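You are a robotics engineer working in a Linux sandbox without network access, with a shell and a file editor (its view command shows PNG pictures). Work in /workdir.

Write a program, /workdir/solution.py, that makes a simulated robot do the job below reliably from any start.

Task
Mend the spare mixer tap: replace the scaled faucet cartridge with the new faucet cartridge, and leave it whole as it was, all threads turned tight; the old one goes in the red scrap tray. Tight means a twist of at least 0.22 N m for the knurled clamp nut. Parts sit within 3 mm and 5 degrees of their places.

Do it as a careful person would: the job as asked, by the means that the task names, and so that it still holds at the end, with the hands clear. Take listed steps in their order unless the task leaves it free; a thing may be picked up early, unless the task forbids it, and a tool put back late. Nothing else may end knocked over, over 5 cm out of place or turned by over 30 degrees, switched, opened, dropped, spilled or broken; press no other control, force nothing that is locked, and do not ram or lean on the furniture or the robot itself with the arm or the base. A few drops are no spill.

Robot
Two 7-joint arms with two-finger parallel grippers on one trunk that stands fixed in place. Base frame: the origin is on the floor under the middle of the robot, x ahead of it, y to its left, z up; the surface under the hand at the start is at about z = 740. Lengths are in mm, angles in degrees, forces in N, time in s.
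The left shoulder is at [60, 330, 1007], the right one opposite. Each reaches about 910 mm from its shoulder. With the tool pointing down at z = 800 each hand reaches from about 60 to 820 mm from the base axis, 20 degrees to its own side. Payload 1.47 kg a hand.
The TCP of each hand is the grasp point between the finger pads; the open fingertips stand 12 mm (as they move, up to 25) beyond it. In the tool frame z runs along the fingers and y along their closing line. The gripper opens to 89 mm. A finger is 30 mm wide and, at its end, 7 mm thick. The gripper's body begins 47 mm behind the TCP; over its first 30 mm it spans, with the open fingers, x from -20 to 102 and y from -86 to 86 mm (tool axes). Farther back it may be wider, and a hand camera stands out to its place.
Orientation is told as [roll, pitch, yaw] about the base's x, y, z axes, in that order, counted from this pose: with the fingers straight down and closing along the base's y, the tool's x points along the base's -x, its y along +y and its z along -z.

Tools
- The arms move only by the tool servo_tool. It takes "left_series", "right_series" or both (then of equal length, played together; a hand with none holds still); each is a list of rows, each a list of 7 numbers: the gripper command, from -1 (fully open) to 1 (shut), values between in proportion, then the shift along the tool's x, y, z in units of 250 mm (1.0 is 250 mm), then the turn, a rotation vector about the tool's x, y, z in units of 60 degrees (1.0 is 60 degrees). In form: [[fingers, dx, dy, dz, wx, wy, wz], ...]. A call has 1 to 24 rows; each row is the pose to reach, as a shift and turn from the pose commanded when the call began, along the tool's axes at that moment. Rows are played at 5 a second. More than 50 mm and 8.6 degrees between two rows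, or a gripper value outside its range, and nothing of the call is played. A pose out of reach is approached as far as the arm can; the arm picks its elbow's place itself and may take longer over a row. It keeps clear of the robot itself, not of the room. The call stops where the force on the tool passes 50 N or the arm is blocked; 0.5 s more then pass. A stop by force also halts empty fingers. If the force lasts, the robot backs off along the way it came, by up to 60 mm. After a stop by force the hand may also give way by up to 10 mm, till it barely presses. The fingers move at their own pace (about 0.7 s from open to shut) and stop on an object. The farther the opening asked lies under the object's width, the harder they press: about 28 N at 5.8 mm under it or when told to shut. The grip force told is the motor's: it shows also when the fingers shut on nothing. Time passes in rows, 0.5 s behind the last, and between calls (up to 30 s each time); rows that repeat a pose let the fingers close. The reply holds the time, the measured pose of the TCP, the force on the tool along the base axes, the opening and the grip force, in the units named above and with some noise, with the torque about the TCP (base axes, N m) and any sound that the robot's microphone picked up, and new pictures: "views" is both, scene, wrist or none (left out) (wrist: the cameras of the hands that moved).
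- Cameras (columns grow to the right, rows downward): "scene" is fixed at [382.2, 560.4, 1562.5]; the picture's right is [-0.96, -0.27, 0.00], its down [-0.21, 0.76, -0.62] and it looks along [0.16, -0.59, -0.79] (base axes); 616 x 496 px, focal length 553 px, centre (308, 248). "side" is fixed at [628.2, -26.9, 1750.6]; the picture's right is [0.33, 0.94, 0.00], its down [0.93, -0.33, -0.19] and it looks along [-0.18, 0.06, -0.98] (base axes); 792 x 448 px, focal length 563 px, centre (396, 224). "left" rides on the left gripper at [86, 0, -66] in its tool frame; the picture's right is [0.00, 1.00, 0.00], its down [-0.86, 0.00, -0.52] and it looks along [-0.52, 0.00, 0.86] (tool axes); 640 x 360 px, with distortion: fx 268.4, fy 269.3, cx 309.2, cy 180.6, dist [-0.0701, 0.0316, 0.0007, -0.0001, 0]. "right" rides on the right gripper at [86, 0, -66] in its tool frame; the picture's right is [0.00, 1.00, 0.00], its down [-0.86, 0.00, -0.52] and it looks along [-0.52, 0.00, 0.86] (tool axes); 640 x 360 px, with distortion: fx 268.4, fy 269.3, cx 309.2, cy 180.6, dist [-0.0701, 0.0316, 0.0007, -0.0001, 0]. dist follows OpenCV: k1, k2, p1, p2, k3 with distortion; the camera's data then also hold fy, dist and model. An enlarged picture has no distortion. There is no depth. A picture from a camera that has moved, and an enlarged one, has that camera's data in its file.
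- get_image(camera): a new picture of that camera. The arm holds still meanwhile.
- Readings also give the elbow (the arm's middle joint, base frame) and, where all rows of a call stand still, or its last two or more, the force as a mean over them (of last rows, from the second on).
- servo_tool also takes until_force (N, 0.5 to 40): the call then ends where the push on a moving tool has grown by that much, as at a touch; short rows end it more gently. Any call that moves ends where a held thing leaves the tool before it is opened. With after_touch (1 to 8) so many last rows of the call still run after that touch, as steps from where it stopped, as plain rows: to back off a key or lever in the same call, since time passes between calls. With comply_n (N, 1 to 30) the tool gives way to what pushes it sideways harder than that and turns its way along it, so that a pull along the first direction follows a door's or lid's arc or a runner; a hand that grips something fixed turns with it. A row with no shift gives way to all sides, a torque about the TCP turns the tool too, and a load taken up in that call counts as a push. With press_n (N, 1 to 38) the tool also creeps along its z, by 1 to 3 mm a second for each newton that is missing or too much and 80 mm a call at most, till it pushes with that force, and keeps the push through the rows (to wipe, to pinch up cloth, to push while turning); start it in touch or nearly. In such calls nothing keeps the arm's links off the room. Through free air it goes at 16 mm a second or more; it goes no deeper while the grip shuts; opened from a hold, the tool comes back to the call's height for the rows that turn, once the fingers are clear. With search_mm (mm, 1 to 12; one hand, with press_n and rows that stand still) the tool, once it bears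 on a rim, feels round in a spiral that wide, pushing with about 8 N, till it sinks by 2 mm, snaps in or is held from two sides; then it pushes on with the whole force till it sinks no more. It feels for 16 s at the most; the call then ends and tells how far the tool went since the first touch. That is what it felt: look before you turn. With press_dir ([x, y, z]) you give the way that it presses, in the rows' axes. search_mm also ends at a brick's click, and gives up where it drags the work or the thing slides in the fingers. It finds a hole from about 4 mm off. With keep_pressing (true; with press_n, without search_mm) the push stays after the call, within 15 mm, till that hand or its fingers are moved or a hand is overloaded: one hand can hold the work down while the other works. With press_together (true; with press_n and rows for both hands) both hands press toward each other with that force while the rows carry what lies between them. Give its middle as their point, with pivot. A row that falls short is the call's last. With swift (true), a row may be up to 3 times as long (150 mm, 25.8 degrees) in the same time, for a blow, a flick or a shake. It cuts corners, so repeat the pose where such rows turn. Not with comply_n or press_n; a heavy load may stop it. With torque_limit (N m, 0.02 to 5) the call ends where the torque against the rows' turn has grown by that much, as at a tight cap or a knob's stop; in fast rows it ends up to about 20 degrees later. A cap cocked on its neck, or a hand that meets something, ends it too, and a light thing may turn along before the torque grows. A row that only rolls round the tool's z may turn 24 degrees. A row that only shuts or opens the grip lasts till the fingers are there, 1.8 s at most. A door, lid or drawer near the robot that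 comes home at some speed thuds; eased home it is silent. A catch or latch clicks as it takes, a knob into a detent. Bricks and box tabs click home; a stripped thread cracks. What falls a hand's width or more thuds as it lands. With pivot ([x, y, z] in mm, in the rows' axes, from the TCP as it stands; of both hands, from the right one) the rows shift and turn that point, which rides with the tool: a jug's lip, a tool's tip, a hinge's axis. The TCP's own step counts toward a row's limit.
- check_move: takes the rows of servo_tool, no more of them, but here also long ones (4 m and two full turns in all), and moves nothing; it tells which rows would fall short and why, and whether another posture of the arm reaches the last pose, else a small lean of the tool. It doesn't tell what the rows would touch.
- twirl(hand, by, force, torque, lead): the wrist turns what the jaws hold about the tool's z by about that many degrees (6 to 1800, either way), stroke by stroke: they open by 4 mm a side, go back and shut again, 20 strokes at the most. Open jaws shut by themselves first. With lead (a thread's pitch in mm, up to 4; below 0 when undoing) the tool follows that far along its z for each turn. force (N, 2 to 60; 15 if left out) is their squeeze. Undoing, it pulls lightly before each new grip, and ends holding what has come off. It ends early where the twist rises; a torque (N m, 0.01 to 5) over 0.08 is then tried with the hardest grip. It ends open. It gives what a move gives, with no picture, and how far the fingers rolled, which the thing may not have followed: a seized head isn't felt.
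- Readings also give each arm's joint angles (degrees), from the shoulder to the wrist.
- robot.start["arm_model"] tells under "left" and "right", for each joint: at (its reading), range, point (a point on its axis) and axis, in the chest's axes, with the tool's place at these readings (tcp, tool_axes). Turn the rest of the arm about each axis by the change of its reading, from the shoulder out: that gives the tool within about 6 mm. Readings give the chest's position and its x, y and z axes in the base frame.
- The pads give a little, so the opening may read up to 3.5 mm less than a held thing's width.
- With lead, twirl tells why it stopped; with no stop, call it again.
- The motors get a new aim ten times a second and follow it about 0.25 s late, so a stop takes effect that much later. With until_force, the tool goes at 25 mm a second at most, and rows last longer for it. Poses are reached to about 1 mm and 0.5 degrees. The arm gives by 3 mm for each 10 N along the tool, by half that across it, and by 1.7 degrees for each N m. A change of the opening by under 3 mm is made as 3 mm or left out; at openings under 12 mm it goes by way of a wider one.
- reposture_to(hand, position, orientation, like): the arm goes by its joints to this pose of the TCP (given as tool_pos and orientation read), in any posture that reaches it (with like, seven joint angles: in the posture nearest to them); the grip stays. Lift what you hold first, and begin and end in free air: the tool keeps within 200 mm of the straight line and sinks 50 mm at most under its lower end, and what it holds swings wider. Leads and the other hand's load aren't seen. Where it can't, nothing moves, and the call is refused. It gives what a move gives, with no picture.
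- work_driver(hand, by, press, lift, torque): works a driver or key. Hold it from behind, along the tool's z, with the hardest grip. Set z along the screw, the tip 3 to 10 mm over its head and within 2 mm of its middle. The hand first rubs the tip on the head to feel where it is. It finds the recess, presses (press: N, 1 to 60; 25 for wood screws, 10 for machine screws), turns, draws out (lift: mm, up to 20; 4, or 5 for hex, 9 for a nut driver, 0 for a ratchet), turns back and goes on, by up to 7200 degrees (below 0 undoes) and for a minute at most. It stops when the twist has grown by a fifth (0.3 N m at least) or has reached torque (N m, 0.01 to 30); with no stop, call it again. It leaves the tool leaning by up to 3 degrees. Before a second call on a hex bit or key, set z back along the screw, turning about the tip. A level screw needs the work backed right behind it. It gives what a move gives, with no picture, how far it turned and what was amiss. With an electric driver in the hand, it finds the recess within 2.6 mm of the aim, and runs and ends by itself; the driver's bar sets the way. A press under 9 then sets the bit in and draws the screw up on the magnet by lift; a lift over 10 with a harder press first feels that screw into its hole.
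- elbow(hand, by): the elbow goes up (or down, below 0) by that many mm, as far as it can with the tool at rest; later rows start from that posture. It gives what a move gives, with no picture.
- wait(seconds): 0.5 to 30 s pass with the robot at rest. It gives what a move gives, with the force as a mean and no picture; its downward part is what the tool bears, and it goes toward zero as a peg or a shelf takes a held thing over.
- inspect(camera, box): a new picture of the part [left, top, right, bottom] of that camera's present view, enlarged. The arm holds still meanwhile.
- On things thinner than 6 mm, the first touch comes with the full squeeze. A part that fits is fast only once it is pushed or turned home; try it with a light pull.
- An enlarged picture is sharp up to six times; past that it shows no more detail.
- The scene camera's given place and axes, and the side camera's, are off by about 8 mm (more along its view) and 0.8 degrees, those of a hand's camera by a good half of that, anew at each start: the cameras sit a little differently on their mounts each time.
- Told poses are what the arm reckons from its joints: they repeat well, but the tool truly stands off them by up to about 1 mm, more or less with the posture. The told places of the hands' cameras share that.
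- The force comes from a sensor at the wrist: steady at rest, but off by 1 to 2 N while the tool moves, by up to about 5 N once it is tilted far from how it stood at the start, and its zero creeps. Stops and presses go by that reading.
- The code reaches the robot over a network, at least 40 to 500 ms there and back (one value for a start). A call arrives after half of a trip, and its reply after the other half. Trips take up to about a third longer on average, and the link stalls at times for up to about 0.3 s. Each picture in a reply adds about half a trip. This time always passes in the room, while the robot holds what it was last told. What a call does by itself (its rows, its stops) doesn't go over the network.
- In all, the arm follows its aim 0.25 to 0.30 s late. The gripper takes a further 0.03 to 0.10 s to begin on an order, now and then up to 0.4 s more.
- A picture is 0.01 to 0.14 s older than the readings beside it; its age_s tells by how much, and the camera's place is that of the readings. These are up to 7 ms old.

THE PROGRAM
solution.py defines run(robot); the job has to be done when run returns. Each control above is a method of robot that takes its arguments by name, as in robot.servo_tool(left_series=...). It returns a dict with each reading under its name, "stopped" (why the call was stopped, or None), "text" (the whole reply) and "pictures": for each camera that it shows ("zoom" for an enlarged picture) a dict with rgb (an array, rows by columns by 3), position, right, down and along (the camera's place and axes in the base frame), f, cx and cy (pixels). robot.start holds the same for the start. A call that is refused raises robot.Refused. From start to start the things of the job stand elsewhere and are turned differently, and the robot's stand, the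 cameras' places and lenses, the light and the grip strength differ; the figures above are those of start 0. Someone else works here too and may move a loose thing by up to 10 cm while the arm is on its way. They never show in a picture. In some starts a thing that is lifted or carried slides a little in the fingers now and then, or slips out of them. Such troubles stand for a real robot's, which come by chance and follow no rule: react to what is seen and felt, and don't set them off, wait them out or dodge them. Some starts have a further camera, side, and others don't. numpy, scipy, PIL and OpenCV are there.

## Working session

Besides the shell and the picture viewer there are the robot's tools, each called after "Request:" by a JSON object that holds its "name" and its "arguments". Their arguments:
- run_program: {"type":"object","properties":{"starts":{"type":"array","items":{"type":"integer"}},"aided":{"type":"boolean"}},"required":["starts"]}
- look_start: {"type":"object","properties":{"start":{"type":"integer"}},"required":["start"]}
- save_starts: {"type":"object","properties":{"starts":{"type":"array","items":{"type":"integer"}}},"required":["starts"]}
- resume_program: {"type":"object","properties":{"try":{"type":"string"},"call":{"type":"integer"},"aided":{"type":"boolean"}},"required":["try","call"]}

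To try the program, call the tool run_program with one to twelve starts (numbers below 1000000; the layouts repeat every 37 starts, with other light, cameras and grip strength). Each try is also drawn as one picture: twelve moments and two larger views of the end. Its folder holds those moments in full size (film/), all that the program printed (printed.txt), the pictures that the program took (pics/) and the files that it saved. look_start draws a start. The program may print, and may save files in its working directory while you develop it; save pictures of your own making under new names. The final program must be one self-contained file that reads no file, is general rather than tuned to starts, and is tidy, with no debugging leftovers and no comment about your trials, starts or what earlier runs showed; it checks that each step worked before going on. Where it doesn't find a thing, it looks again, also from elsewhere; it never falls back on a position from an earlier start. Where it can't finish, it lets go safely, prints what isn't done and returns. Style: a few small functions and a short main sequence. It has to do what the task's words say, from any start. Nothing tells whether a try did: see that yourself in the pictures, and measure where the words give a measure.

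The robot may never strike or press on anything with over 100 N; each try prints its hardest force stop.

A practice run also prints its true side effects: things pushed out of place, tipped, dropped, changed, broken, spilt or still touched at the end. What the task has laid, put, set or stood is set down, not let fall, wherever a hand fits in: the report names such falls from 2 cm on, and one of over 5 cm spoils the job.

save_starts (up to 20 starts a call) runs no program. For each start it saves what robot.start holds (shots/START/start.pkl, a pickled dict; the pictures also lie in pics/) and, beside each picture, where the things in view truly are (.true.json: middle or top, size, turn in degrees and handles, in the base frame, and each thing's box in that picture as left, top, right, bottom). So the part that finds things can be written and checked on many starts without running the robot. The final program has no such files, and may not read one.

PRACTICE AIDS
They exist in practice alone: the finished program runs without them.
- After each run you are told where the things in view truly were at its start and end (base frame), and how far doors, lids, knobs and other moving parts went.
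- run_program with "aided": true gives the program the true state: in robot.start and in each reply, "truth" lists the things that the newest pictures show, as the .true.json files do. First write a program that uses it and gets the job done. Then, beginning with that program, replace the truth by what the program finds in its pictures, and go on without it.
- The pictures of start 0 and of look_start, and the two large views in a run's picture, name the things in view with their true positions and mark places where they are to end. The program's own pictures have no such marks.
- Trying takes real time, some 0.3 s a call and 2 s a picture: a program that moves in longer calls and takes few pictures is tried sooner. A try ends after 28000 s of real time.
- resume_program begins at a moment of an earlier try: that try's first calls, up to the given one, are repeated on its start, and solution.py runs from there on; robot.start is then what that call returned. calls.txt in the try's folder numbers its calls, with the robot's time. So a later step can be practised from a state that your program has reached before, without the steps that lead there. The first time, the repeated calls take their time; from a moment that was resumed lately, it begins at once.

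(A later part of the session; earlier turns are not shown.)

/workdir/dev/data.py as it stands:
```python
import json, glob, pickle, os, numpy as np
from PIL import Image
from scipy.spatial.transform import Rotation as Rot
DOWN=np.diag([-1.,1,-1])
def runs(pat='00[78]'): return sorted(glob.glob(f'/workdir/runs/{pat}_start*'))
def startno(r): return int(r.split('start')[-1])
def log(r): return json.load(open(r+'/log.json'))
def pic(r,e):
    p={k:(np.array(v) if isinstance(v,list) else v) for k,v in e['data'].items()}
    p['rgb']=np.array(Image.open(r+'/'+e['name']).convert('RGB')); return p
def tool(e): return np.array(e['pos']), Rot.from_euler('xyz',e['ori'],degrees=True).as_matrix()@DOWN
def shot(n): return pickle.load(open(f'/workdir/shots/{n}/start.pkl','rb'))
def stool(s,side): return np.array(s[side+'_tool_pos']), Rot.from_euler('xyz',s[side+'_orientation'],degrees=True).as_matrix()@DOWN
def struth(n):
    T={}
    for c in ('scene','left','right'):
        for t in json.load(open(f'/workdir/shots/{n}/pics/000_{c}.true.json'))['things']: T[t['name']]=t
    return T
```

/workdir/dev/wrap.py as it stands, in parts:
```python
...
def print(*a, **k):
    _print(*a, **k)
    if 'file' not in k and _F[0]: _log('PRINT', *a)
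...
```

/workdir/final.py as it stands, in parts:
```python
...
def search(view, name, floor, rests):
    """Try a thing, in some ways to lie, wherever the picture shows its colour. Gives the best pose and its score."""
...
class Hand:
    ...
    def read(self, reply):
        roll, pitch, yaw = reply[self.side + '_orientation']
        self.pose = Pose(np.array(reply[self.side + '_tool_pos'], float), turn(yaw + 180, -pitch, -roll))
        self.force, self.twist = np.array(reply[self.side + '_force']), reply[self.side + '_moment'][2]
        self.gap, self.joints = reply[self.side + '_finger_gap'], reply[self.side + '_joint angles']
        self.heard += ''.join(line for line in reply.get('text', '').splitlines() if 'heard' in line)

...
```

Request:
{"name": "run_program", "arguments": {"starts": [12,19,14,15,2,4,5,8,9,11,6,7], "aided": true}}

```text
start 12: the program ran to its end; ended at 433 s after 173 calls; force stops 0; side effects: none; picture: runs/012_start12/film.png
truly, at the start (base frame, mm): new faucet cartridge middle [605.0, -345.0, 784.0], turned 24.0 degrees; faucet dome middle [558.0, -170.0, 869.0], turned -90.0 degrees; spare faucet lever middle [524.0, -170.0, 906.0], turned -90.0 degrees; scrap top [568.0, 120.0, 752.0], turned -90.0 degrees; spare mixer tap middle [523.0, -170.0, 807.0], turned -90.0 degrees; faucet board middle [498.0, -170.0, 744.0], turned -90.0 degrees
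truly, at the end (base frame, mm): new faucet cartridge middle [605.0, -345.0, 784.0], turned 24.0 degrees; knurled clamp nut middle [558.0, -170.0, 863.0], turned -90.0 degrees; faucet dome middle [493.0, -369.0, 764.0], turned 147.0 degrees; spare faucet lever middle [518.0, -12.0, 760.0], turned 17.0 degrees; scaled faucet cartridge middle [559.0, -170.0, 868.0], turned -90.0 degrees; scrap top [568.0, 120.0, 752.0], turned -90.0 degrees; faucet board middle [498.0, -170.0, 744.0], turned -90.0 degrees; spare mixer tap middle [523.0, -170.0, 807.0], turned -90.0 degrees
EXPERIMENT lever (183, 0)
EXPERIMENT FAILED lever the fingers are empty
EXPERIMENT dome (180, 0)
SPOILT dome
RIGHTED dome
time 432.6

start 19: the program ran to its end; ended at 691 s after 321 calls; force stops 0; side effects: none; picture: runs/012_start19/film.png
truly, at the start (base frame, mm): new faucet cartridge middle [602.0, -176.0, 784.0], turned -140.0 degrees; faucet dome middle [658.0, 30.0, 869.0], turned -90.0 degrees; spare faucet lever middle [624.0, 30.0, 906.0], turned -90.0 degrees; scrap top [668.0, 320.0, 752.0], turned -90.0 degrees
truly, at the end (base frame, mm): new faucet cartridge middle [527.0, 346.0, 784.0], turned -58.0 degrees; faucet dome middle [658.0, 30.0, 869.0], turned -90.0 degrees; spare faucet lever middle [671.0, 191.0, 757.0], turned -75.0 degrees; scaled faucet cartridge middle [659.0, 30.0, 868.0], turned -90.0 degrees; scrap top [668.0, 320.0, 752.0], turned -90.0 degrees
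EXPERIMENT new (90, 0)
SPOILT new
_right new: the fingers are empty
RIGHTED new
EXPERIMENT lever (0, 90)
SPOILT lever
RIGHTED lever
time 690.9

start 14: the program ran to its end; ended at 821 s after 352 calls; force stops 0; side effects: fr nut is still touched; picture: runs/012_start14/film.png
truly, at the start (base frame, mm): new faucet cartridge middle [653.0, -223.0, 784.0], turned 9.0 degrees; faucet dome middle [658.0, -70.0, 869.0], turned -90.0 degrees; spare faucet lever middle [624.0, -70.0, 906.0], turned -90.0 degrees; scrap top [668.0, 220.0, 752.0], turned -90.0 degrees; faucet board middle [598.0, -70.0, 744.0], turned -90.0 degrees; spare mixer tap middle [623.0, -70.0, 807.0], turned -90.0 degrees
truly, at the end (base frame, mm): new faucet cartridge middle [653.0, -223.0, 784.0], turned 9.0 degrees; knurled clamp nut middle [505.0, -153.0, 958.0], turned 112.0 degrees; faucet dome middle [524.0, -393.0, 764.0], turned 143.0 degrees; spare faucet lever middle [576.0, -271.0, 760.0], turned -73.0 degrees; scaled faucet cartridge middle [659.0, -70.0, 868.0], turned -90.0 degrees; scrap top [668.0, 220.0, 752.0], turned -90.0 degrees; spare mixer tap middle [623.0, -70.0, 807.0], turned -90.0 degrees; faucet board middle [598.0, -70.0, 744.0], turned -90.0 degrees; faucet leaflet middle [921.0, -89.0, 873.0], turned -98.0 degrees
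EXPERIMENT lever None
remove lever: the fingers are empty
EXPERIMENT dome (90, 0)
SPOILT dome
_right dome: the fingers are empty
_right dome: it is not where it was
RIGHTED dome
EXPERIMENT nut (180, 0)
SPOILT nut
_right nut: the fingers are empty
_right nut: the fingers are empty
lf.over(self.pose.at), 6)
    ~~~~~~~~~^^^^^^^^^^^^^^^^^^^^^^^^^^^^
  File "solution.py", line 1129, in _staged
    return _move(self, target, within)
  File "solution.py", line 449, in move
    if self.play(rows + rows[-1:]):
       ~~~~~~~~~^^^^^^^^^^^^^^^^^^
  File "solution.py", line 379, in play
    reply = self.robot.servo_tool(**{self.side + '_series': series}, **options)
  File "solution.py", line 1038, in call
    if _NOW[0] > _LIMIT: raise TimeoutError('development time limit')
                         ^^^^^^^^^^^^^^^^^^^^^^^^^^^^^^^^^^^^^^^^^^^^
TimeoutError: development time limit

time 820.7

start 15: the program ran to its end; ended at 373 s after 171 calls; force stops 0; side effects: none; picture: runs/012_start15/film.png
truly, at the start (base frame, mm): new faucet cartridge middle [460.0, -327.0, 784.0], turned 3.0 degrees; faucet dome middle [558.0, -70.0, 869.0], turned -90.0 degrees; spare faucet lever middle [524.0, -70.0, 906.0], turned -90.0 degrees; scrap top [568.0, 220.0, 752.0], turned -90.0 degrees; spare mixer tap middle [523.0, -70.0, 807.0], turned -90.0 degrees; faucet board middle [498.0, -70.0, 744.0], turned -90.0 degrees; red scrap tray middle [568.0, 220.0, 760.0], turned -90.0 degrees
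truly, at the end (base frame, mm): new faucet cartridge middle [460.0, -327.0, 784.0], turned 3.0 degrees; knurled clamp nut middle [451.0, 112.0, 772.0], turned -89.0 degrees; faucet dome middle [601.0, -376.0, 764.0], turned -39.0 degrees; spare faucet lever middle [527.0, -228.0, 757.0], turned -107.0 degrees; scaled faucet cartridge middle [429.0, -249.0, 767.0], turned -117.0 degrees; scrap top [568.0, 220.0, 752.0], turned -90.0 degrees; red scrap tray middle [568.0, 220.0, 760.0], turned -90.0 degrees
EXPERIMENT lever None
EXPERIMENT dome None
remove dome: the fingers are empty
EXPERIMENT nut (90, 0)
EXPERIMENT FAILED nut cannot see the nut
EXPERIMENT old (90, 0)
EXPERIMENT FAILED old the place is not as it looked
time 372.8

start 2: the program ran to its end; ended at 188 s after 82 calls; force stops 0; side effects: fr lever is still touched; picture: runs/012_start2/film.png
truly, at the start (base frame, mm): new faucet cartridge middle [568.0, -290.0, 784.0], turned -109.0 degrees; faucet dome middle [608.0, -120.0, 869.0], turned -90.0 degrees; spare faucet lever middle [574.0, -120.0, 906.0], turned -90.0 degrees; scrap top [618.0, 170.0, 752.0], turned -90.0 degrees; spare mixer tap middle [573.0, -120.0, 807.0], turned -90.0 degrees; faucet board middle [548.0, -120.0, 744.0], turned -90.0 degrees
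truly, at the end (base frame, mm): new faucet cartridge middle [568.0, -290.0, 784.0], turned -109.0 degrees; knurled clamp nut middle [608.0, -120.0, 863.0], turned -90.0 degrees; faucet dome middle [608.0, -120.0, 869.0], turned -90.0 degrees; spare faucet lever middle [487.0, -391.0, 797.0], turned -127.0 degrees; scaled faucet cartridge middle [609.0, -120.0, 868.0], turned -90.0 degrees; scrap top [618.0, 170.0, 752.0], turned -90.0 degrees; faucet board middle [548.0, -120.0, 744.0], turned -90.0 degrees; spare mixer tap middle [573.0, -120.0, 807.0], turned -90.0 degrees; faucet leaflet middle [839.0, -179.0, 873.0], turned -91.0 degrees; blue guest towel middle [749.0, -752.0, 762.0], its own corners [[825.0, -849.0, 743.0], [729.0, -786.0, 743.0], [616.0, -789.0, 774.0], [806.0, -604.0, 747.0]], 30% lying open
EXPERIMENT lever rise .5
DROPPED
remove lever: staged
remove lever: cannot see the lever
remove lever: the place is not as it looked
remove lever: the place is not as it looked
remove lever: the place is not as it looked
remove lever: the place is not as it looked
EXPERIMENT FAILED lever six tries
the right hand could not withdraw: the place is not as it looked
time 187.9

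start 4: the program ran to its end; ended at 820 s after 372 calls; force stops 0; side effects: fr nut on the floor; picture: runs/012_start4/film.png
truly, at the start (base frame, mm): new faucet cartridge middle [576.0, -243.0, 784.0], turned 130.0 degrees; faucet dome middle [658.0, -70.0, 869.0], turned -90.0 degrees; spare faucet lever middle [624.0, -70.0, 906.0], turned -90.0 degrees; scrap top [668.0, 220.0, 752.0], turned -90.0 degrees; spare mixer tap middle [623.0, -70.0, 807.0], turned -90.0 degrees; faucet board middle [598.0, -70.0, 744.0], turned -90.0 degrees
truly, at the end (base frame, mm): new faucet cartridge middle [576.0, -243.0, 784.0], turned 130.0 degrees; knurled clamp nut middle [252.0, -75.0, 23.0], turned 140.0 degrees; faucet dome middle [658.0, -242.0, 764.0], turned -18.0 degrees; spare faucet lever middle [771.0, -197.0, 759.0], turned 122.0 degrees; scaled faucet cartridge middle [660.0, -70.0, 868.0], turned -90.0 degrees; scrap top [668.0, 220.0, 752.0], turned -90.0 degrees
EXPERIMENT lever across .15
DROPPED
remove lever: staged
remove lever: cannot see the lever
remove lever: it is not on the tap
remove lever: cannot see the lever
remove lever: it is not on the tap
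remove lever: cannot see the lever
EXPERIMENT FAILED lever six tries
EXPERIMENT dome across .2
DROPPED
remove dome: staged
remove dome: cannot see the dome
remove dome: it is not on the tap
remove dome: cannot see the dome
remove dome: it is not on the tap
remove dome: cannot see the dome
EXPERIMENT FAILED dome six tries
EXPERIMENT nut across .2
DROPPED
remove nut: staged
remove nut: cannot see the nut
remove nut: it is not on the tap
.side, position=[x, y, 1050], orientation=[0, 0, bearing + 30 * self.sign],
              ~~~~~~~~~~~~~~~~~~~~~~~^^^^^^^^^^^^^^^^^^^^^^^^^^^^^^^^^^^^^^^^^^^^^^^^^^^^^^^^^^^^^^^^^^^^^^^^^^^^^^^^^^^^^
                                      like=[-self.sign * bearing, 20, 0, 80, 0, 80, -150]))
                                      ^^^^^^^^^^^^^^^^^^^^^^^^^^^^^^^^^^^^^^^^^^^^^^^^^^^^
  File "solution.py", line 1038, in call
    if _NOW[0] > _LIMIT: raise TimeoutError('development time limit')
                         ^^^^^^^^^^^^^^^^^^^^^^^^^^^^^^^^^^^^^^^^^^^^
TimeoutError: development time limit

time 820.5

start 5: the program ran to its end; ended at 829 s after 434 calls; force stops 0; side effects: fr old was dropped, not set down; picture: runs/012_start5/film.png
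truly, at the start (base frame, mm): new faucet cartridge middle [622.0, -323.0, 784.0], turned 134.0 degrees; faucet dome middle [608.0, -120.0, 869.0], turned -90.0 degrees; spare faucet lever middle [574.0, -120.0, 906.0], turned -90.0 degrees; scrap top [618.0, 170.0, 752.0], turned -90.0 degrees
truly, at the end (base frame, mm): new faucet cartridge middle [622.0, -323.0, 784.0], turned 134.0 degrees; knurled clamp nut middle [480.0, 198.0, 756.0], turned 163.0 degrees; faucet dome middle [480.0, 78.0, 764.0], turned 105.0 degrees; spare faucet lever middle [482.0, -302.0, 760.0], turned 63.0 degrees; scaled faucet cartridge middle [516.0, 43.0, 767.0], turned 177.0 degrees; scrap top [618.0, 170.0, 752.0], turned -90.0 degrees
EXPERIMENT lever across .3
remove lever: the fingers are empty
_right lever: the fingers are empty
_right lever: the fingers are empty
_right lever: the fingers are empty
_right lever: the fingers are empty
_right lever: the fingers are empty
RECOVERED lever
EXPERIMENT dome rise 1
DROPPED
remove dome: staged
remove dome: cannot see the dome
RECOVERED dome
EXPERIMENT nut rise 1
DROPPED
remove nut: staged
remove nut: cannot see the nut
RECOVERED nut
EXPERIMENT old across .6
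DROPPED
scrap old: staged
scrap old: there is no room for the hand
scrap old: there is no room for the hand
scrap old: there is no room for the hand
scrap old: there is no room for the hand
scrap old: there is no room for the hand
EXPERIMENT FAILED old six tries
time 828.7

start 8: the program ran to its end; ended at 161 s after 79 calls; force stops 0; side effects: fr lever is still touched; picture: runs/012_start8/film.png
truly, at the start (base frame, mm): new faucet cartridge middle [520.0, -196.0, 784.0], turned 6.0 degrees; faucet dome middle [608.0, -20.0, 869.0], turned -90.0 degrees; spare faucet lever middle [574.0, -20.0, 906.0], turned -90.0 degrees; scrap top [618.0, 270.0, 752.0], turned -90.0 degrees
truly, at the end (base frame, mm): new faucet cartridge middle [520.0, -196.0, 784.0], turned 6.0 degrees; faucet dome middle [608.0, -20.0, 869.0], turned -90.0 degrees; spare faucet lever middle [489.0, -352.0, 797.0], turned -121.0 degrees; scaled faucet cartridge middle [609.0, -20.0, 868.0], turned -90.0 degrees; scrap top [618.0, 270.0, 752.0], turned -90.0 degrees; spare mixer tap middle [573.0, -20.0, 807.0], turned -90.0 degrees; faucet board middle [548.0, -20.0, 744.0], turned -90.0 degrees; blue guest towel middle [748.0, -652.0, 762.0], its own corners [[824.0, -750.0, 743.0], [729.0, -687.0, 743.0], [616.0, -689.0, 774.0], [806.0, -505.0, 747.0]], 30% lying open; red scrap tray middle [618.0, 270.0, 760.0], turned -90.0 degrees
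EXPERIMENT lever rise 1
DROPPED
remove lever: staged
remove lever: cannot see the lever
remove lever: the place is not as it looked
remove lever: the place is not as it looked
remove lever: the place is not as it looked
remove lever: the place is not as it looked
EXPERIMENT FAILED lever six tries
the right hand could not withdraw: the place is not as it looked
time 161.0

start 9: the program ran to its end; ended at 612 s after 320 calls; force stops 0; side effects: none; picture: runs/012_start9/film.png
truly, at the start (base frame, mm): new faucet cartridge middle [581.0, -323.0, 784.0], turned 101.0 degrees; faucet dome middle [608.0, -170.0, 869.0], turned -90.0 degrees; spare faucet lever middle [574.0, -170.0, 906.0], turned -90.0 degrees; scrap top [618.0, 120.0, 752.0], turned -90.0 degrees; spare mixer tap middle [573.0, -170.0, 807.0], turned -90.0 degrees; faucet board middle [548.0, -170.0, 744.0], turned -90.0 degrees
truly, at the end (base frame, mm): new faucet cartridge middle [581.0, -323.0, 784.0], turned 101.0 degrees; knurled clamp nut middle [722.0, -354.0, 768.0], turned -177.0 degrees; faucet dome middle [563.0, -262.0, 786.0], turned -8.0 degrees; spare faucet lever middle [514.0, -328.0, 769.0], turned -88.0 degrees; scaled faucet cartridge middle [623.0, 121.0, 788.0], turned -80.0 degrees; scrap top [618.0, 120.0, 752.0], turned -90.0 degrees; faucet board middle [548.0, -170.0, 744.0], turned -90.0 degrees
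EXPERIMENT lever across .6
DROPPED
remove lever: staged
_right lever: there is no room for the hand
_right lever: there is no room for the hand
_right lever: there is no room for the hand
_right lever: there is no room for the hand
_right lever: there is no room for the hand
_right lever: there is no room for the hand
EXPERIMENT FAILED lever six tries
EXPERIMENT dome across .35
DROPPED
remove dome: staged
_right dome: there is no room for the hand
_right dome: there is no room for the hand
_right dome: there is no room for the hand
_right dome: there is no room for the hand
_right dome: there is no room for the hand
_right dome: there is no room for the hand
EXPERIMENT FAILED dome six tries
EXPERIMENT nut across .35
DROPPED
remove nut: staged
remove nut: cannot see the nut
remove nut: it is not on the tap
remove nut: cannot see the nut
remove nut: it is not on the tap
remove nut: cannot see the nut
EXPERIMENT FAILED nut six tries
EXPERIMENT old rise 1
DROPPED
scrap old: staged
scrap old: cannot see the old
RECOVERED old
time 612.0

start 11: the program ran to its end; ended at 693 s after 322 calls; force stops 0; side effects: fr new was dropped, not set down; fr nut was dropped, not set down; fr lever was dropped, not set down; fr old was dropped, not set down; picture: runs/012_start11/film.png
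truly, at the start (base frame, mm): new faucet cartridge middle [537.0, -379.0, 784.0], turned 18.0 degrees; faucet dome middle [608.0, -170.0, 869.0], turned -90.0 degrees; spare faucet lever middle [574.0, -170.0, 906.0], turned -90.0 degrees; scrap top [618.0, 120.0, 752.0], turned -90.0 degrees; spare mixer tap middle [573.0, -170.0, 807.0], turned -90.0 degrees; faucet board middle [548.0, -170.0, 744.0], turned -90.0 degrees; red scrap tray middle [618.0, 120.0, 760.0], turned -90.0 degrees
truly, at the end (base frame, mm): new faucet cartridge middle [583.0, -347.0, 784.0], turned -32.0 degrees; knurled clamp nut middle [481.0, -480.0, 756.0], turned 9.0 degrees; faucet dome middle [467.0, -352.0, 764.0], turned -2.0 degrees; spare faucet lever middle [619.0, -480.0, 757.0], turned 44.0 degrees; scaled faucet cartridge middle [620.0, 122.0, 788.0], turned -171.0 degrees; scrap top [618.0, 120.0, 752.0], turned -90.0 degrees; faucet board middle [548.0, -170.0, 744.0], turned -90.0 degrees
EXPERIMENT new rise 1
DROPPED
_right new: staged
RECOVERED new
EXPERIMENT lever across .9
DROPPED
remove lever: staged
RECOVERED lever
EXPERIMENT dome across .6
DROPPED
remove dome: staged
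RECOVERED dome
EXPERIMENT nut across .7
DROPPED
remove nut: staged
RECOVERED nut
EXPERIMENT old across .9
DROPPED
scrap old: staged
RECOVERED old
time 692.6

start 6: the program ran to its end; ended at 764 s after 334 calls; force stops 0; side effects: fr old was dropped, not set down; picture: runs/012_start6/film.png
truly, at the start (base frame, mm): new faucet cartridge middle [714.0, -163.0, 784.0], turned 117.0 degrees; faucet dome middle [658.0, 30.0, 869.0], turned -90.0 degrees; spare faucet lever middle [624.0, 30.0, 906.0], turned -90.0 degrees; scrap top [668.0, 320.0, 752.0], turned -90.0 degrees; spare mixer tap middle [623.0, 30.0, 807.0], turned -90.0 degrees; faucet board middle [598.0, 30.0, 744.0], turned -90.0 degrees; red scrap tray middle [668.0, 320.0, 760.0], turned -90.0 degrees
truly, at the end (base frame, mm): new faucet cartridge middle [527.0, 246.0, 784.0], turned 20.0 degrees; knurled clamp nut middle [526.0, -154.0, 756.0], turned 7.0 degrees; faucet dome middle [690.0, 210.0, 764.0], turned -154.0 degrees; spare faucet lever middle [694.0, -87.0, 760.0], turned -100.0 degrees; scaled faucet cartridge middle [719.0, 154.0, 766.0], turned 112.0 degrees; scrap top [668.0, 320.0, 752.0], turned -90.0 degrees
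EXPERIMENT new rise .4
DROPPED
_right new: staged
RECOVERED new
EXPERIMENT lever across .45
DROPPED
remove lever: staged
_right lever: there is no room for the hand
_right lever: there is no room for the hand
_right lever: there is no room for the hand
_right lever: there is no room for the hand
_right lever: there is no room for the hand
_right lever: there is no room for the hand
EXPERIMENT FAILED lever six tries
EXPERIMENT dome rise .7
DROPPED
remove dome: staged
remove dome: cannot see the dome
_right dome: it is not where it was
RECOVERED dome
EXPERIMENT nut across .5
DROPPED
remove nut: staged
RECOVERED nut
EXPERIMENT old across .12
DROPPED
scrap old: staged
scrap old: there is no room for the hand
scrap old: there is no room for the hand
scrap old: there is no room for the hand
scrap old: there is no room for the hand
scrap old: there is no room for the hand
EXPERIMENT FAILED old six tries
time 763.5

start 7: the program ran to its end; ended at 499 s after 274 calls; force stops 0; side effects: none; picture: runs/012_start7/film.png
truly, at the start (base frame, mm): new faucet cartridge middle [497.0, -329.0, 784.0], turned -36.0 degrees; faucet dome middle [608.0, -120.0, 869.0], turned -90.0 degrees; spare faucet lever middle [574.0, -120.0, 906.0], turned -90.0 degrees; scrap top [618.0, 170.0, 752.0], turned -90.0 degrees; spare mixer tap middle [573.0, -120.0, 807.0], turned -90.0 degrees; faucet board middle [548.0, -120.0, 744.0], turned -90.0 degrees
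truly, at the end (base frame, mm): new faucet cartridge middle [609.0, -120.0, 868.0], turned -90.0 degrees; faucet dome middle [608.0, -120.0, 869.0], turned 82.0 degrees; spare faucet lever middle [574.0, -120.0, 906.0], turned -90.0 degrees; scaled faucet cartridge middle [619.0, 169.0, 788.0], turned -75.0 degrees; scrap top [618.0, 170.0, 752.0], turned -90.0 degrees
fit lever: the fingers are empty
The tap is mended.
time 498.6
```

```bash
cd /workdir; awk '/EXPERIMENT lever/,/FAILED lever/' runs/012_start12/trace.txt | grep -v "view . p" | tail -12 | cut -c1-230; echo; awk '/SPOILT dome/,/RIGHTED dome/' runs/012_start12/trace.txt | grep -v "view . p" | grep -v "look/\|> spot" | cut -c1-200 | sed 's/ F [^M]*M [^g]*/ /; s/ gf [0-9.]*//' | head -44
```

```text
[99.1] #40 feel l 14 until_force=5 P 468.9 -4.0 1125.9 O 60.9 84.3 150.8 F -0.5 0.6 0.6 M 0.08 0.00 0.08 gap 44.8 gf 0.1 J 53 -6 -37 128 94 73 -119 | 
[100.5] #41 shut/jaws l 1  P 469.3 -3.0 1125.9 O 60.8 84.2 150.8 F 0.1 1.8 0.6 M 0.11 0.01 0.09 gap 16.6 gf 27.7 J 53 -6 -37 128 94 73 -119 |  lever:466.0 -19.0 1095.0 y180 t97
[101.8] #42 let_go/open_for/jaws r 1  P 463.1 -26.9 1060.4 O 92.6 -85.2 -2.8 F -0.3 0.0 0.5 M -0.10 0.03 0.04 gap 60.7 gf 0.1 J 20 1 -11 134 97 84 50 |  lever:466.0 -20.0 1095.0 y180 t97
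[103.0] #43 back_off r 2  P 462.1 -87.0 1060.4 O 92.3 -85.2 -2.6 F 0.2 0.1 0.6 M -0.11 0.03 0.13 gap 60.7 gf 0.2 J 15 -0 -16 136 90 90 50 | 
[105.3] #44 travel/park/rise/move r 6  P 462.1 -217.2 1060.1 O 92.6 -85.2 -2.8 F -0.2 0.1 0.5 M -0.10 0.04 0.06 gap 60.7 gf 0.1 J 4 4 -25 130 76 107 48 | 
[111.0] #45 travel/park/rise/move r 24  P 461.6 -216.5 1027.9 O -58.3 -2.4 178.2 F 0.2 0.2 0.2 M -0.03 0.06 0.11 gap 60.7 gf 0.0 J 15 -9 -26 130 54 80 -28 | 
[116.7] #46 travel/park/rise/move r 24  P 461.9 -217.3 995.8 O -0.2 26.5 -90.5 F 0.0 -0.1 0.3 M 0.02 0.02 0.04 gap 60.7 gf 0.1 J 22 -14 -18 130 25 64 -96 | 
[121.5] #47 travel/park/rise/move r 20  P 462.4 -217.5 970.1 O -0.2 0.1 -14.4 F 0.0 0.1 0.3 M -0.02 0.01 0.01 gap 60.7 gf 0.0 J 30 -10 -13 127 -3 63 -148 | 
[124.3] #48 put_down/travel/park/move r 10  P 299.6 -419.8 1020.1 O 0.2 0.1 -45.1 F -0.1 0.1 0.2 M -0.02 0.01 0.00 gap 60.7 gf 0.0 J 9 -49 -21 145 -15 83 -138 | 
[126.4] #49 put_down/travel/rise/move l 6  P 469.5 126.2 1132.1 O 60.8 84.2 150.7 F -0.6 0.5 -0.2 M 0.13 -0.02 0.09 gap 16.3 gf 28.0 J 46 -10 -49 129 79 87 -117 |  lever:467.0 110.0 1101.0 y180 t97
[130.4] #50 put_down/travel/rise/move l 24  P 470.4 126.5 1044.5 O -30.6 27.5 37.9 F -0.7 0.1 0.2 M 0.01 -0.08 0.07 gap 0.0 gf 22.7 J 44 -14 -32 125 37 62 -138 |  lever:531.0 -10.0 766.0 y14 t124 heard: thud stopped in row 17 (lef
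[130.4] PRINT EXPERIMENT FAILED lever the fingers are empty

[240.2] PRINT SPOILT dome
[277.6] #110 fetch/pick_up/travel/move r 6  P 437.7 91.7 829.7 O 0.2 -0.3 14.9 gap 80.3 J 28 29 23 104 -14 49 -138 | 
[277.6]   > verify dome p15 438.2 92.5 781.0 yaw 0.0 up -0.00 0.00 -1.00
[279.9] #112 fetch/pick_up/turned_over/jaws r 1  P 437.7 91.8 830.1 O 0.3 -0.3 14.9 gap 0.0 J 28 29 23 104 -14 49 -138 | 
[282.5] #113 fetch/pick_up/turned_over/feel r 9 until_force=4 P 438.2 92.6 797.0 O 0.2 -0.3 14.9 gap 0.0 J 29 32 22 104 -16 46 -136 | 
[284.0] #114 fetch/pick_up/turned_over/move r 3  P 437.7 91.7 830.2 O 0.3 -0.3 14.9 gap 0.0 J 28 29 23 104 -14 49 -137 | 
[284.0]   > turned_over dome False 438.2 92.5 781.0 yaw 0.0 up -0.00 0.00 -1.00
[285.6] #115 fetch/pick_up/open_for/jaws r 1  P 437.8 91.8 830.0 O 0.3 -0.3 14.9 gap 79.9 J 28 29 23 104 -14 50 -137 | 
[288.9] #116 fetch/pick_up/feel r 12 until_force=5 P 438.4 92.3 784.1 O 0.3 -0.3 14.9 gap 80.3 J 29 34 22 105 -17 44 -136 | 
[288.9]   > verify dome p16 438.5 92.6 781.0 yaw 0.0 up -0.00 0.00 -1.00
[291.5] #118 pick_up/grip/shut/jaws r 1  P 438.5 92.1 784.2 O 0.2 -0.3 14.9 gap 55.9 J 29 34 22 105 -17 44 -136 |  dome:435.0 91.0 765.0 y87 t179
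[293.0] #119 grip/let_go/open_for/jaws r 1  P 438.6 92.1 784.2 O 0.3 -0.3 14.9 gap 79.9 J 29 34 22 105 -17 44 -136 |  dome:435.0 92.0 764.0 y87 t180
[294.6] #120 fetch/pick_up/grip/stroke r 4  P 438.6 92.2 784.3 O 0.2 0.4 -75.3 gap 79.9 J 45 32 4 105 -3 43 -55 | 
[296.5] #121 pick_up/grip/shut/jaws r 1  P 438.7 92.8 784.7 O 0.2 0.4 -75.0 gap 55.9 J 45 32 4 105 -3 43 -55 |  dome:439.0 93.0 765.0 y86 t180
[298.8] #122 fetch/hand_over/rise/move r 7  P 438.0 92.7 969.4 O 0.2 0.0 -75.0 gap 55.9 J 43 19 6 93 -2 69 -55 |  dome:438.0 92.0 949.0 y86 t179
[301.7] #123 fetch/hand_over/unfold r 0  P 493.3 24.3 1049.8 O -0.1 0.2 9.2 gap 55.9 J 36 17 5 82 -1 81 -149 |  dome:494.0 25.0 1029.0 y170 t180
[307.4] #124 fetch/hand_over/move r 24  P 474.2 7.0 1056.8 O 40.5 45.1 -39.4 gap 55.9 J 25 -4 -2 123 68 58 -139 |  dome:474.0 24.0 1046.0 y115 t123
[311.0] #125 fetch/hand_over/move r 14  P 463.8 -3.3 1059.5 O -90.5 84.9 179.2 gap 55.9 J 21 2 -8 133 100 81 -130 |  dome:464.0 17.0 1059.0 y0 t90
[316.6] #126 fetch/hand_over/move l 24  P 388.9 323.7 1041.2 O 31.6 39.9 133.5 gap 80.3 J 24 -27 -45 133 28 83 -81 |  dome:463.0 17.0 1060.0 y1 t90
[321.6] #127 fetch/hand_over/move l 21  P 462.9 243.8 1060.4 O 89.9 -4.9 180.0 gap 80.3 J 27 10 -55 127 76 115 -43 |  dome:463.0 17.0 1059.0 y1 t90
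[323.9] #128 fetch/hand_over/move l 7  P 464.0 75.6 1060.6 O 89.9 -4.8 180.0 gap 80.3 J 41 -0 -40 135 91 89 -40 | 
[325.1] #129 fetch/hand_over/move l 2  P 463.2 74.5 1059.3 O 90.4 -5.0 179.9 gap 80.3 J 41 0 -40 135 91 90 -40 | 
[328.6] #130 fetch/hand_over/feel l 13 until_force=5 P 463.7 24.0 1060.2 O 90.4 -5.0 179.9 gap 80.3 J 45 1 -35 134 97 84 -40 |  dome:463.0 17.0 1060.0 y1 t90
[330.6] #131 fetch/hand_over/shut/jaws l 1  P 463.8 24.4 1059.8 O 90.3 -5.4 180.0 gap 55.9 J 45 1 -35 134 97 84 -40 |  dome:464.0 17.0 1060.0 y1 t91
[331.8] #132 hand_over/let_go/open_for/jaws r 1  P 463.5 -3.2 1059.8 O -90.9 85.0 178.9 gap 79.5 J 21 1 -8 133 100 81 -130 | 
[333.0] #133 fetch/hand_over/back_off r 2  P 463.0 -63.5 1060.0 O -91.0 85.0 178.6 gap 79.5 J 16 -0 -12 135 93 87 -130 |  dome:463.0 17.0 1060.0 y1 t91
[335.3] #134 travel/park/rise/move r 6  P 462.1 -193.6 1059.8 O -91.0 85.0 178.7 gap 79.5 J 4 3 -22 132 78 103 -131 |  dome:464.0 17.0 1060.0 y1 t91
[340.9] #135 travel/park/rise/move r 24  P 461.9 -193.4 995.5 O 21.4 14.1 -32.3 gap 79.5 J 17 -13 -10 129 26 62 -149 | 
[343.8] #136 travel/park/rise/move r 10  P 462.7 -193.5 969.7 O 0.0 -0.1 -11.3 gap 79.5 J 20 -8 -1 126 -0 63 -150 | 
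[346.7] #137 put_down/travel/park/move r 10  P 299.7 -420.9 1021.0 O 0.0 0.1 -44.7 gap 79.5 J -0 -47 -14 145 -11 81 -144 | 
[348.7] #138 put_down/travel/rise/move l 6  P 463.2 154.2 1060.0 O 90.3 -5.4 180.0 gap 55.9 J 32 2 -44 133 83 100 -40 |  dome:463.0 147.0 1060.0 y1 t91
[354.4] #139 put_down/travel/rise/move l 24  P 464.0 153.3 1018.0 O 14.1 47.3 109.2 gap 55.9 J 36 -13 -31 131 48 64 -96 |  dome:464.0 148.0 1013.0 y-158 t49
[360.0] #140 put_down/travel/rise/move l 24  P 463.1 154.9 976.9 O -6.9 2.7 20.5 gap 55.9 J 41 -8 -20 125 5 61 -140 |  dome:463.0 154.0 970.0 y129 t7
[361.9] #141 put_down/travel/rise/move l 5  P 462.9 154.5 971.0 O 0.0 -0.2 6.4 gap 55.9 J 42 -6 -18 123 -2 63 -148 |  dome:463.0 154.0 964.0 y115 t1
[363.4] #142 lay_aside/put_down/travel/move l 3  P 434.5 110.6 969.4 O 0.4 0.2 -0.4 gap 55.9 J 45 -7 -14 124 -2 63 -148 |  dome:435.0 111.0 962.0 y108 t1
[365.2] #143 lay_aside/put_down/travel/move l 5  P 434.4 111.6 842.7 O -0.1 0.0 -0.3 gap 55.9 J 44 4 -14 135 2 41 -151 |  dome:435.0 112.0 835.0 y108 t0
[370.1] #144 fetch/lay_aside/put_down/feel l 22 until_force=4 P 435.0 110.8 771.8 O -0.1 0.0 -0.3 gap 55.9 J 46 15 -15 136 8 30 -156 |  dome:435.0 111.0 765.0 
[371.3] #145 put_down/let_go/open_for/jaws l 1  P 435.0 110.8 771.8 O -0.1 0.1 -0.3 gap 79.9 J 46 15 -15 136 8 30 -156 |  dome:435.0 111.0 764.0 y108 t0
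[389.2] #152 fetch/pick_up/travel/move r 6  P 438.9 111.2 817.7 O -0.3 -0.1 15.1 gap 79.5 J 46 31 4 100 -3 49 -144 | 
[389.2]   > verify dome p19 436.1 111.2 748.0 yaw 0.0 up 0.00 0.00 1.00
[391.5] #154 fetch/pick_up/turned_over/jaws r 1  P 438.9 111.4 818.1 O -0.2 -0.1 15.2 gap 0.0 J 46 31 4 100 -3 49 -144 | 
[393.5] #155 fetch/pick_up/turned_over/feel r 6 until_force=4 P 436.9 111.1 805.3 O -0.3 0.0 15.2 gap 0.0 J 46 32 4 100 -3 48 -144 |  stopped in row 6 (right ha
[394.8] #156 fetch/pick_up/turned_over/move r 2  P 439.0 111.6 817.9 O -0.2 -0.1 15.1 gap 0.0 J 46 31 4 100 -3 49 -144 | 
[394.8]   > turned_over dome False 436.1 111.2 748.0 yaw 0.0 up 0.00 0.00 1.00
```

```bash
cd /workdir && for s in 5 14 19 15 7; do echo == $s; grep -B3 "PRINT.*fingers are empty" runs/012_start$s/trace.txt | grep -v "view . p" | sed 's/ F [^M]*M [^g]*/ /; s/ gf [0-9.]*//; s/ J [^|]*//; s/; the comm.*//; s/stopped in row/STOP/; s/([a-z]* hand): the held thing//' | cut -c1-190 ; done
```

```text
== 5
[26.1] #13 remove/lay_aside/take_off/feel r 10 until_force=25 P 609.3 -119.1 956.6 O 0.1 0.0 0.0 gap 34.8|  lever:575.0 -119.0 945.0 y-90 t0 heard: pop
[27.7] #14 put_down/travel/rise/move r 2  P 608.8 -119.3 969.6 O 0.1 0.0 0.0 gap 34.8|  lever:574.0 -119.0 959.0 y-90 t0
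[29.3] #15 lay_aside/put_down/travel/move r 4  P 578.2 -177.7 970.3 O 0.1 0.0 0.0 gap 0.0|  lever:472.0 -172.0 796.0 y-96 t107 heard: thud STOP 4  left the tool
[29.3] PRINT remove lever: the fingers are empty
--
[100.0] #44 put_down/travel/park/move r 4  P 299.8 -419.4 1019.6 O 0.2 -0.1 -45.2 gap 33.2| 
[101.8] #45 put_down/travel/rise/move l 6  P 504.8 157.1 1059.6 O -90.1 5.0 0.0 gap 34.3|  lever:488.0 114.0 1051.0 y80 t94
[105.5] #46 put_down/travel/rise/move l 19  P 504.3 155.7 979.0 O -8.5 1.3 8.3 gap 0.0|  lever:526.0 74.0 761.0 y5 t176 heard: thud STOP 15  left the tool
[105.5] PRINT _right lever: the fingers are empty
--
[256.9] #110 fetch/pick_up/pick_up/move r 2  P 454.6 95.3 779.1 O 0.5 19.9 2.0 gap 61.3| 
[258.1] #111 pick_up/grip/shut/jaws r 1  P 454.5 95.4 778.9 O 0.5 19.9 2.0 gap 35.6| 
[260.6] #112 put_down/travel/rise/move r 7  P 453.7 96.5 955.2 O -0.3 1.4 1.8 gap 0.0|  lever:438.0 33.0 760.0 y-86 t177 STOP 6  left the tool
[260.6] PRINT _right lever: the fingers are empty
--
[281.9]   > verify lever p21 406.7 31.3 774.7 yaw -175.8 up 0.05 -0.00 -1.00
[283.4] #124 pick_up/grip/shut/jaws r 1  P 471.8 36.0 774.8 O -0.1 -0.1 -175.7 gap 21.6|  lever:438.0 33.0 761.0 y-85 t176
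[284.6] #125 fetch/hand_over/rise/move r 8  P 471.6 35.7 850.9 O -0.2 -0.1 -175.7 gap 0.0|  lever:439.0 33.0 760.0 y-90 t177 STOP 4  left the tool
[284.6] PRINT _right lever: the fingers are empty
--
[312.5] #140 fetch/pick_up/move r 2  P 472.9 33.9 775.6 O -0.1 -0.2 -179.6 gap 44.8| 
[313.5] #141 pick_up/grip/shut/jaws r 1  P 473.3 34.1 776.5 O -0.1 -0.2 -179.5 gap 20.8|  lever:439.0 34.0 761.0 y-91 t173
[314.6] #142 fetch/hand_over/rise/move r 8  P 472.7 32.7 840.7 O 0.1 0.0 -179.6 gap 0.0|  lever:440.0 42.0 760.0 y-97 t177 STOP 3  left the tool
[314.6] PRINT _right lever: the fingers are empty
--
[337.2]   > verify lever p30 407.9 47.1 774.7 yaw 172.8 up 0.05 -0.00 -1.00
[338.7] #155 pick_up/grip/shut/jaws r 1  P 474.1 39.2 775.3 O 0.2 0.1 172.7 gap 21.6|  lever:440.0 43.0 761.0 y-97 t176
[339.8] #156 fetch/hand_over/rise/move r 8  P 473.4 38.8 840.1 O 0.1 0.1 172.6 gap 0.0|  lever:442.0 56.0 760.0 y-104 t177 STOP 3  left the tool
[339.8] PRINT _right lever: the fingers are empty
== 14
[28.8] #13 remove/lay_aside/take_off/feel r 10 until_force=25 P 657.1 -70.8 957.2 O 0.1 0.1 -0.3 gap 34.8|  lever:624.0 -71.0 946.0 y-90 t0 heard: pop
[30.6] #14 put_down/travel/rise/move r 2  P 657.3 -70.9 969.1 O 0.0 0.2 -0.3 gap 34.8|  lever:624.0 -71.0 959.0 y-90 t0
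[32.9] #15 lay_aside/put_down/travel/move r 9  P 547.6 -281.1 969.4 O 0.2 -0.4 -22.8 gap 0.0|  lever:576.0 -271.0 761.0 y-73 t176 heard: thud STOP 8  left the tool
[32.9] PRINT remove lever: the fingers are empty
--
[199.7] #83 fetch/hand_over/rise/move l 7  P 535.5 246.0 969.6 O 0.3 0.0 12.7 gap 55.9|  dome:543.0 248.0 954.0 y-71 t90
[199.7] fetch/hand_over/unfold reposture_to REFUSED it found no way there; nothing moved
[205.0] #85 fetch/hand_over/move l 24  P 522.4 127.9 1017.6 O 1.8 -1.7 130.5 gap 0.0|  dome:544.0 179.0 766.0 y94 t173 heard: thud STOP 21  left the tool
[205.0] PRINT _right dome: the fingers are empty
--
[630.6] #268 pick_up/pick_up/grip/stroke l 4  P 522.5 248.9 773.1 O -0.1 0.2 105.1 gap 72.5| 
[632.4] #269 pick_up/grip/shut/jaws l 1  P 522.0 248.4 773.3 O -0.2 0.2 104.8 gap 48.1|  nut:522.0 249.0 756.0 y79 t180
[634.5] #270 fetch/hand_over/rise/move l 8  P 522.7 249.2 961.9 O 0.2 0.0 104.9 gap 0.0|  nut:500.0 252.0 756.0 y60 t180 heard: thud STOP 7  left the tool
[634.5] PRINT _right nut: the fingers are empty
--
[692.2] #300 fetch/pick_up/grip/stroke l 4  P 500.3 250.4 773.2 O 0.0 0.1 105.1 gap 73.3| 
[694.2] #301 pick_up/grip/shut/jaws l 1  P 500.0 250.3 773.1 O 0.0 0.2 105.0 gap 48.8| 
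[696.4] #302 fetch/hand_over/rise/move l 8  P 500.1 250.1 945.5 O 0.1 0.0 104.9 gap 0.0|  nut:482.0 244.0 756.0 y63 t180 STOP 6  left the tool
[696.4] PRINT _right nut: the fingers are empty
== 19
[321.2] #159 pick_up/grip/shut/jaws l 1  P 527.8 245.9 825.8 O 0.1 0.1 -159.3 gap 10.1|  new:528.0 244.0 784.0 y-160 t1
[323.7] #160 put_down/travel/rise/move l 6  P 527.3 245.8 969.5 O 0.1 0.1 -159.3 gap 10.1|  new:527.0 244.0 928.0 y-160 t0
[325.8] #161 lay_aside/put_down/travel/stroke l 8  P 528.3 245.9 969.9 O 0.0 0.1 41.2 gap 0.0|  new:527.0 245.0 784.0 y84 t0 heard: thud STOP 8  left the tool
[325.8] PRINT _right new: the fingers are empty
== 15
[71.6] #39 lay_aside/put_down/travel/stroke r 4  P 558.2 -70.3 970.2 O 0.0 0.2 -2.4 gap 54.1|  dome:558.0 -70.0 962.0 y-2 t0
[74.7] #40 lay_aside/put_down/travel/move r 12  P 586.2 -389.1 969.9 O 0.1 0.1 -36.1 gap 54.1|  dome:586.0 -389.0 962.0 y-36 t0
[76.7] #41 lay_aside/put_down/travel/move r 5  P 585.9 -389.5 843.0 O 0.2 0.0 -36.6 gap 17.2|  dome:601.0 -376.0 764.0 y-39 t0 STOP 5  left the tool
[76.7] PRINT remove dome: the fingers are empty
== 7
[449.7] #245 fit/fetch/pick_up/move r 2  P 620.2 -454.7 778.7 O 0.0 -20.1 -41.9 gap 61.2| 
[450.9] #246 pick_up/grip/shut/jaws r 1  P 620.3 -454.8 778.6 O 0.0 -20.1 -41.9 gap 34.6|  lever:598.0 -437.0 757.0 y-130 t19
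[452.6] #247 set_on/travel/rise/move r 7  P 620.1 -455.1 921.8 O 0.1 -5.2 -41.9 gap 0.0|  lever:605.0 -442.0 757.0 y-125 t20 STOP 5  left the tool
[452.6] PRINT fit lever: the fingers are empty
```

```bash
cd /workdir && cat > dev/drops.py <<'EOF'
import sys,re,glob
sys.path.insert(0,'/workdir/dev')
from data import *
for f in sorted(glob.glob(f'/workdir/runs/{sys.argv[1]}_start*/trace.txt')):
    tap=np.array(struth(int(f.split('/')[-2].split('start')[1])%37)['faucet dome']['centre'][:2]); T={}; L=open(f).read().split('\n'); name=None
    for i,l in enumerate(L):
        if 'PRINT EXPERIMENT' in l and 'FAILED' not in l: name=l.split()[3]; how=' '.join(l.split()[4:])
        if 'DROPPED' in l:
            seen=[]
            for k in L[i-2:]:
                if 'PRINT' in k and ('FAILED' in k or 'RECOV' in k): res=k.split('PRINT')[1]; break
                m=re.search(rf' {name}:(\S+) (\S+) (\S+) y(\S+) t(\S+)',k)
                if m: seen.append(f"({float(m[1])-tap[0]:.0f},{float(m[2])-tap[1]:.0f},{float(m[3])-748:.0f} y{m[4]} t{m[5]})")
            else: res='time'
            print(f.split('/')[-2],l.split()[0],name,how,*seen[:3],res)
EOF
python dev/drops.py 012
```

```text
012_start11 [41.6] new rise 1 (-77,-262,19 y-6 t90) (-78,-262,19 y-7 t90) (-78,-262,204 y-7 t91)  RECOVERED new
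012_start11 [224.1] lever across .9 (-123,-193,13 y64 t173) (-123,-194,12 y64 t177) (-123,-194,13 y64 t177)  RECOVERED lever
012_start11 [445.9] dome across .6 (-79,-269,25 y-9 t19) (-79,-274,16 y-9 t0) (-80,-274,17 y-9 t0)  RECOVERED dome
012_start11 [567.6] nut across .7 (-91,-218,8 y28 t0) (-91,-219,206 y28 t0) (-128,-310,206 y9 t0)  RECOVERED nut
012_start11 [638.7] old across .9 (-98,174,36 y-14 t0) (-98,174,36 y-28 t0) (-98,175,181 y-28 t0)  RECOVERED old
012_start2 [33.1] lever rise .5 (-30,1,126 y-90 t66) (-30,0,126 y-89 t66) (-30,0,166 y-90 t66)  EXPERIMENT FAILED lever six tries
012_start4 [33.3] lever across .15 (108,-121,24 y-35 t88) (113,-127,11 y122 t88)  EXPERIMENT FAILED lever six tries
012_start4 [415.6] dome across .2 (4,-67,48 y-5 t21)  EXPERIMENT FAILED dome six tries
012_start4 [723.1] nut across .2 (-24,-43,58 y10 t90) (-262,-48,18 y177 t89) (-471,-63,-686 y-64 t154) time
012_start5 [422.8] dome rise 1 (0,0,122 y-91 t0) (0,0,162 y-90 t0) (0,0,214 y-90 t0)  RECOVERED dome
012_start5 [618.6] nut rise 1 (0,0,120 y25 t0) (-1,1,120 y31 t0) (-1,2,120 y35 t0)  RECOVERED nut
012_start5 [790.5] old across .6 (-78,163,19 y177 t90) (-92,163,19 y177 t90)  EXPERIMENT FAILED old six tries
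012_start6 [72.6] new rise .4 (56,-193,36 y122 t0) (57,-193,36 y122 t0) (56,-193,181 y122 t0)  RECOVERED new
012_start6 [222.0] lever across .45 (35,-123,16 y-102 t145) (36,-118,13 y-101 t167)  EXPERIMENT FAILED lever six tries
012_start6 [321.3] dome rise .7 (0,1,122 y-96 t0) (0,0,122 y-96 t0) (0,1,122 y-95 t0)  RECOVERED dome
012_start6 [652.2] nut across .5 (-67,-92,30 y99 t0) (-67,-91,207 y99 t0) (-67,-92,207 y17 t0)  RECOVERED nut
012_start6 [735.7] old across .12 (61,124,18 y112 t90)  EXPERIMENT FAILED old six tries
012_start8 [32.8] lever rise 1 (-30,0,126 y-90 t66) (-30,1,126 y-91 t65) (-30,1,166 y-91 t65)  EXPERIMENT FAILED lever six tries
012_start9 [50.3] lever across .6 (-93,-157,22 y-88 t33)  EXPERIMENT FAILED lever six tries
012_start9 [177.2] dome across .35 (-45,-92,38 y-8 t0)  EXPERIMENT FAILED dome six tries
012_start9 [266.3] nut across .35 (86,-177,25 y-26 t89) (114,-184,20 y-176 t111)  EXPERIMENT FAILED nut six tries
012_start9 [469.5] old rise 1 (1,0,120 y-88 t0) (2,0,120 y-88 t0) (1,0,120 y-88 t0)  RECOVERED old
```

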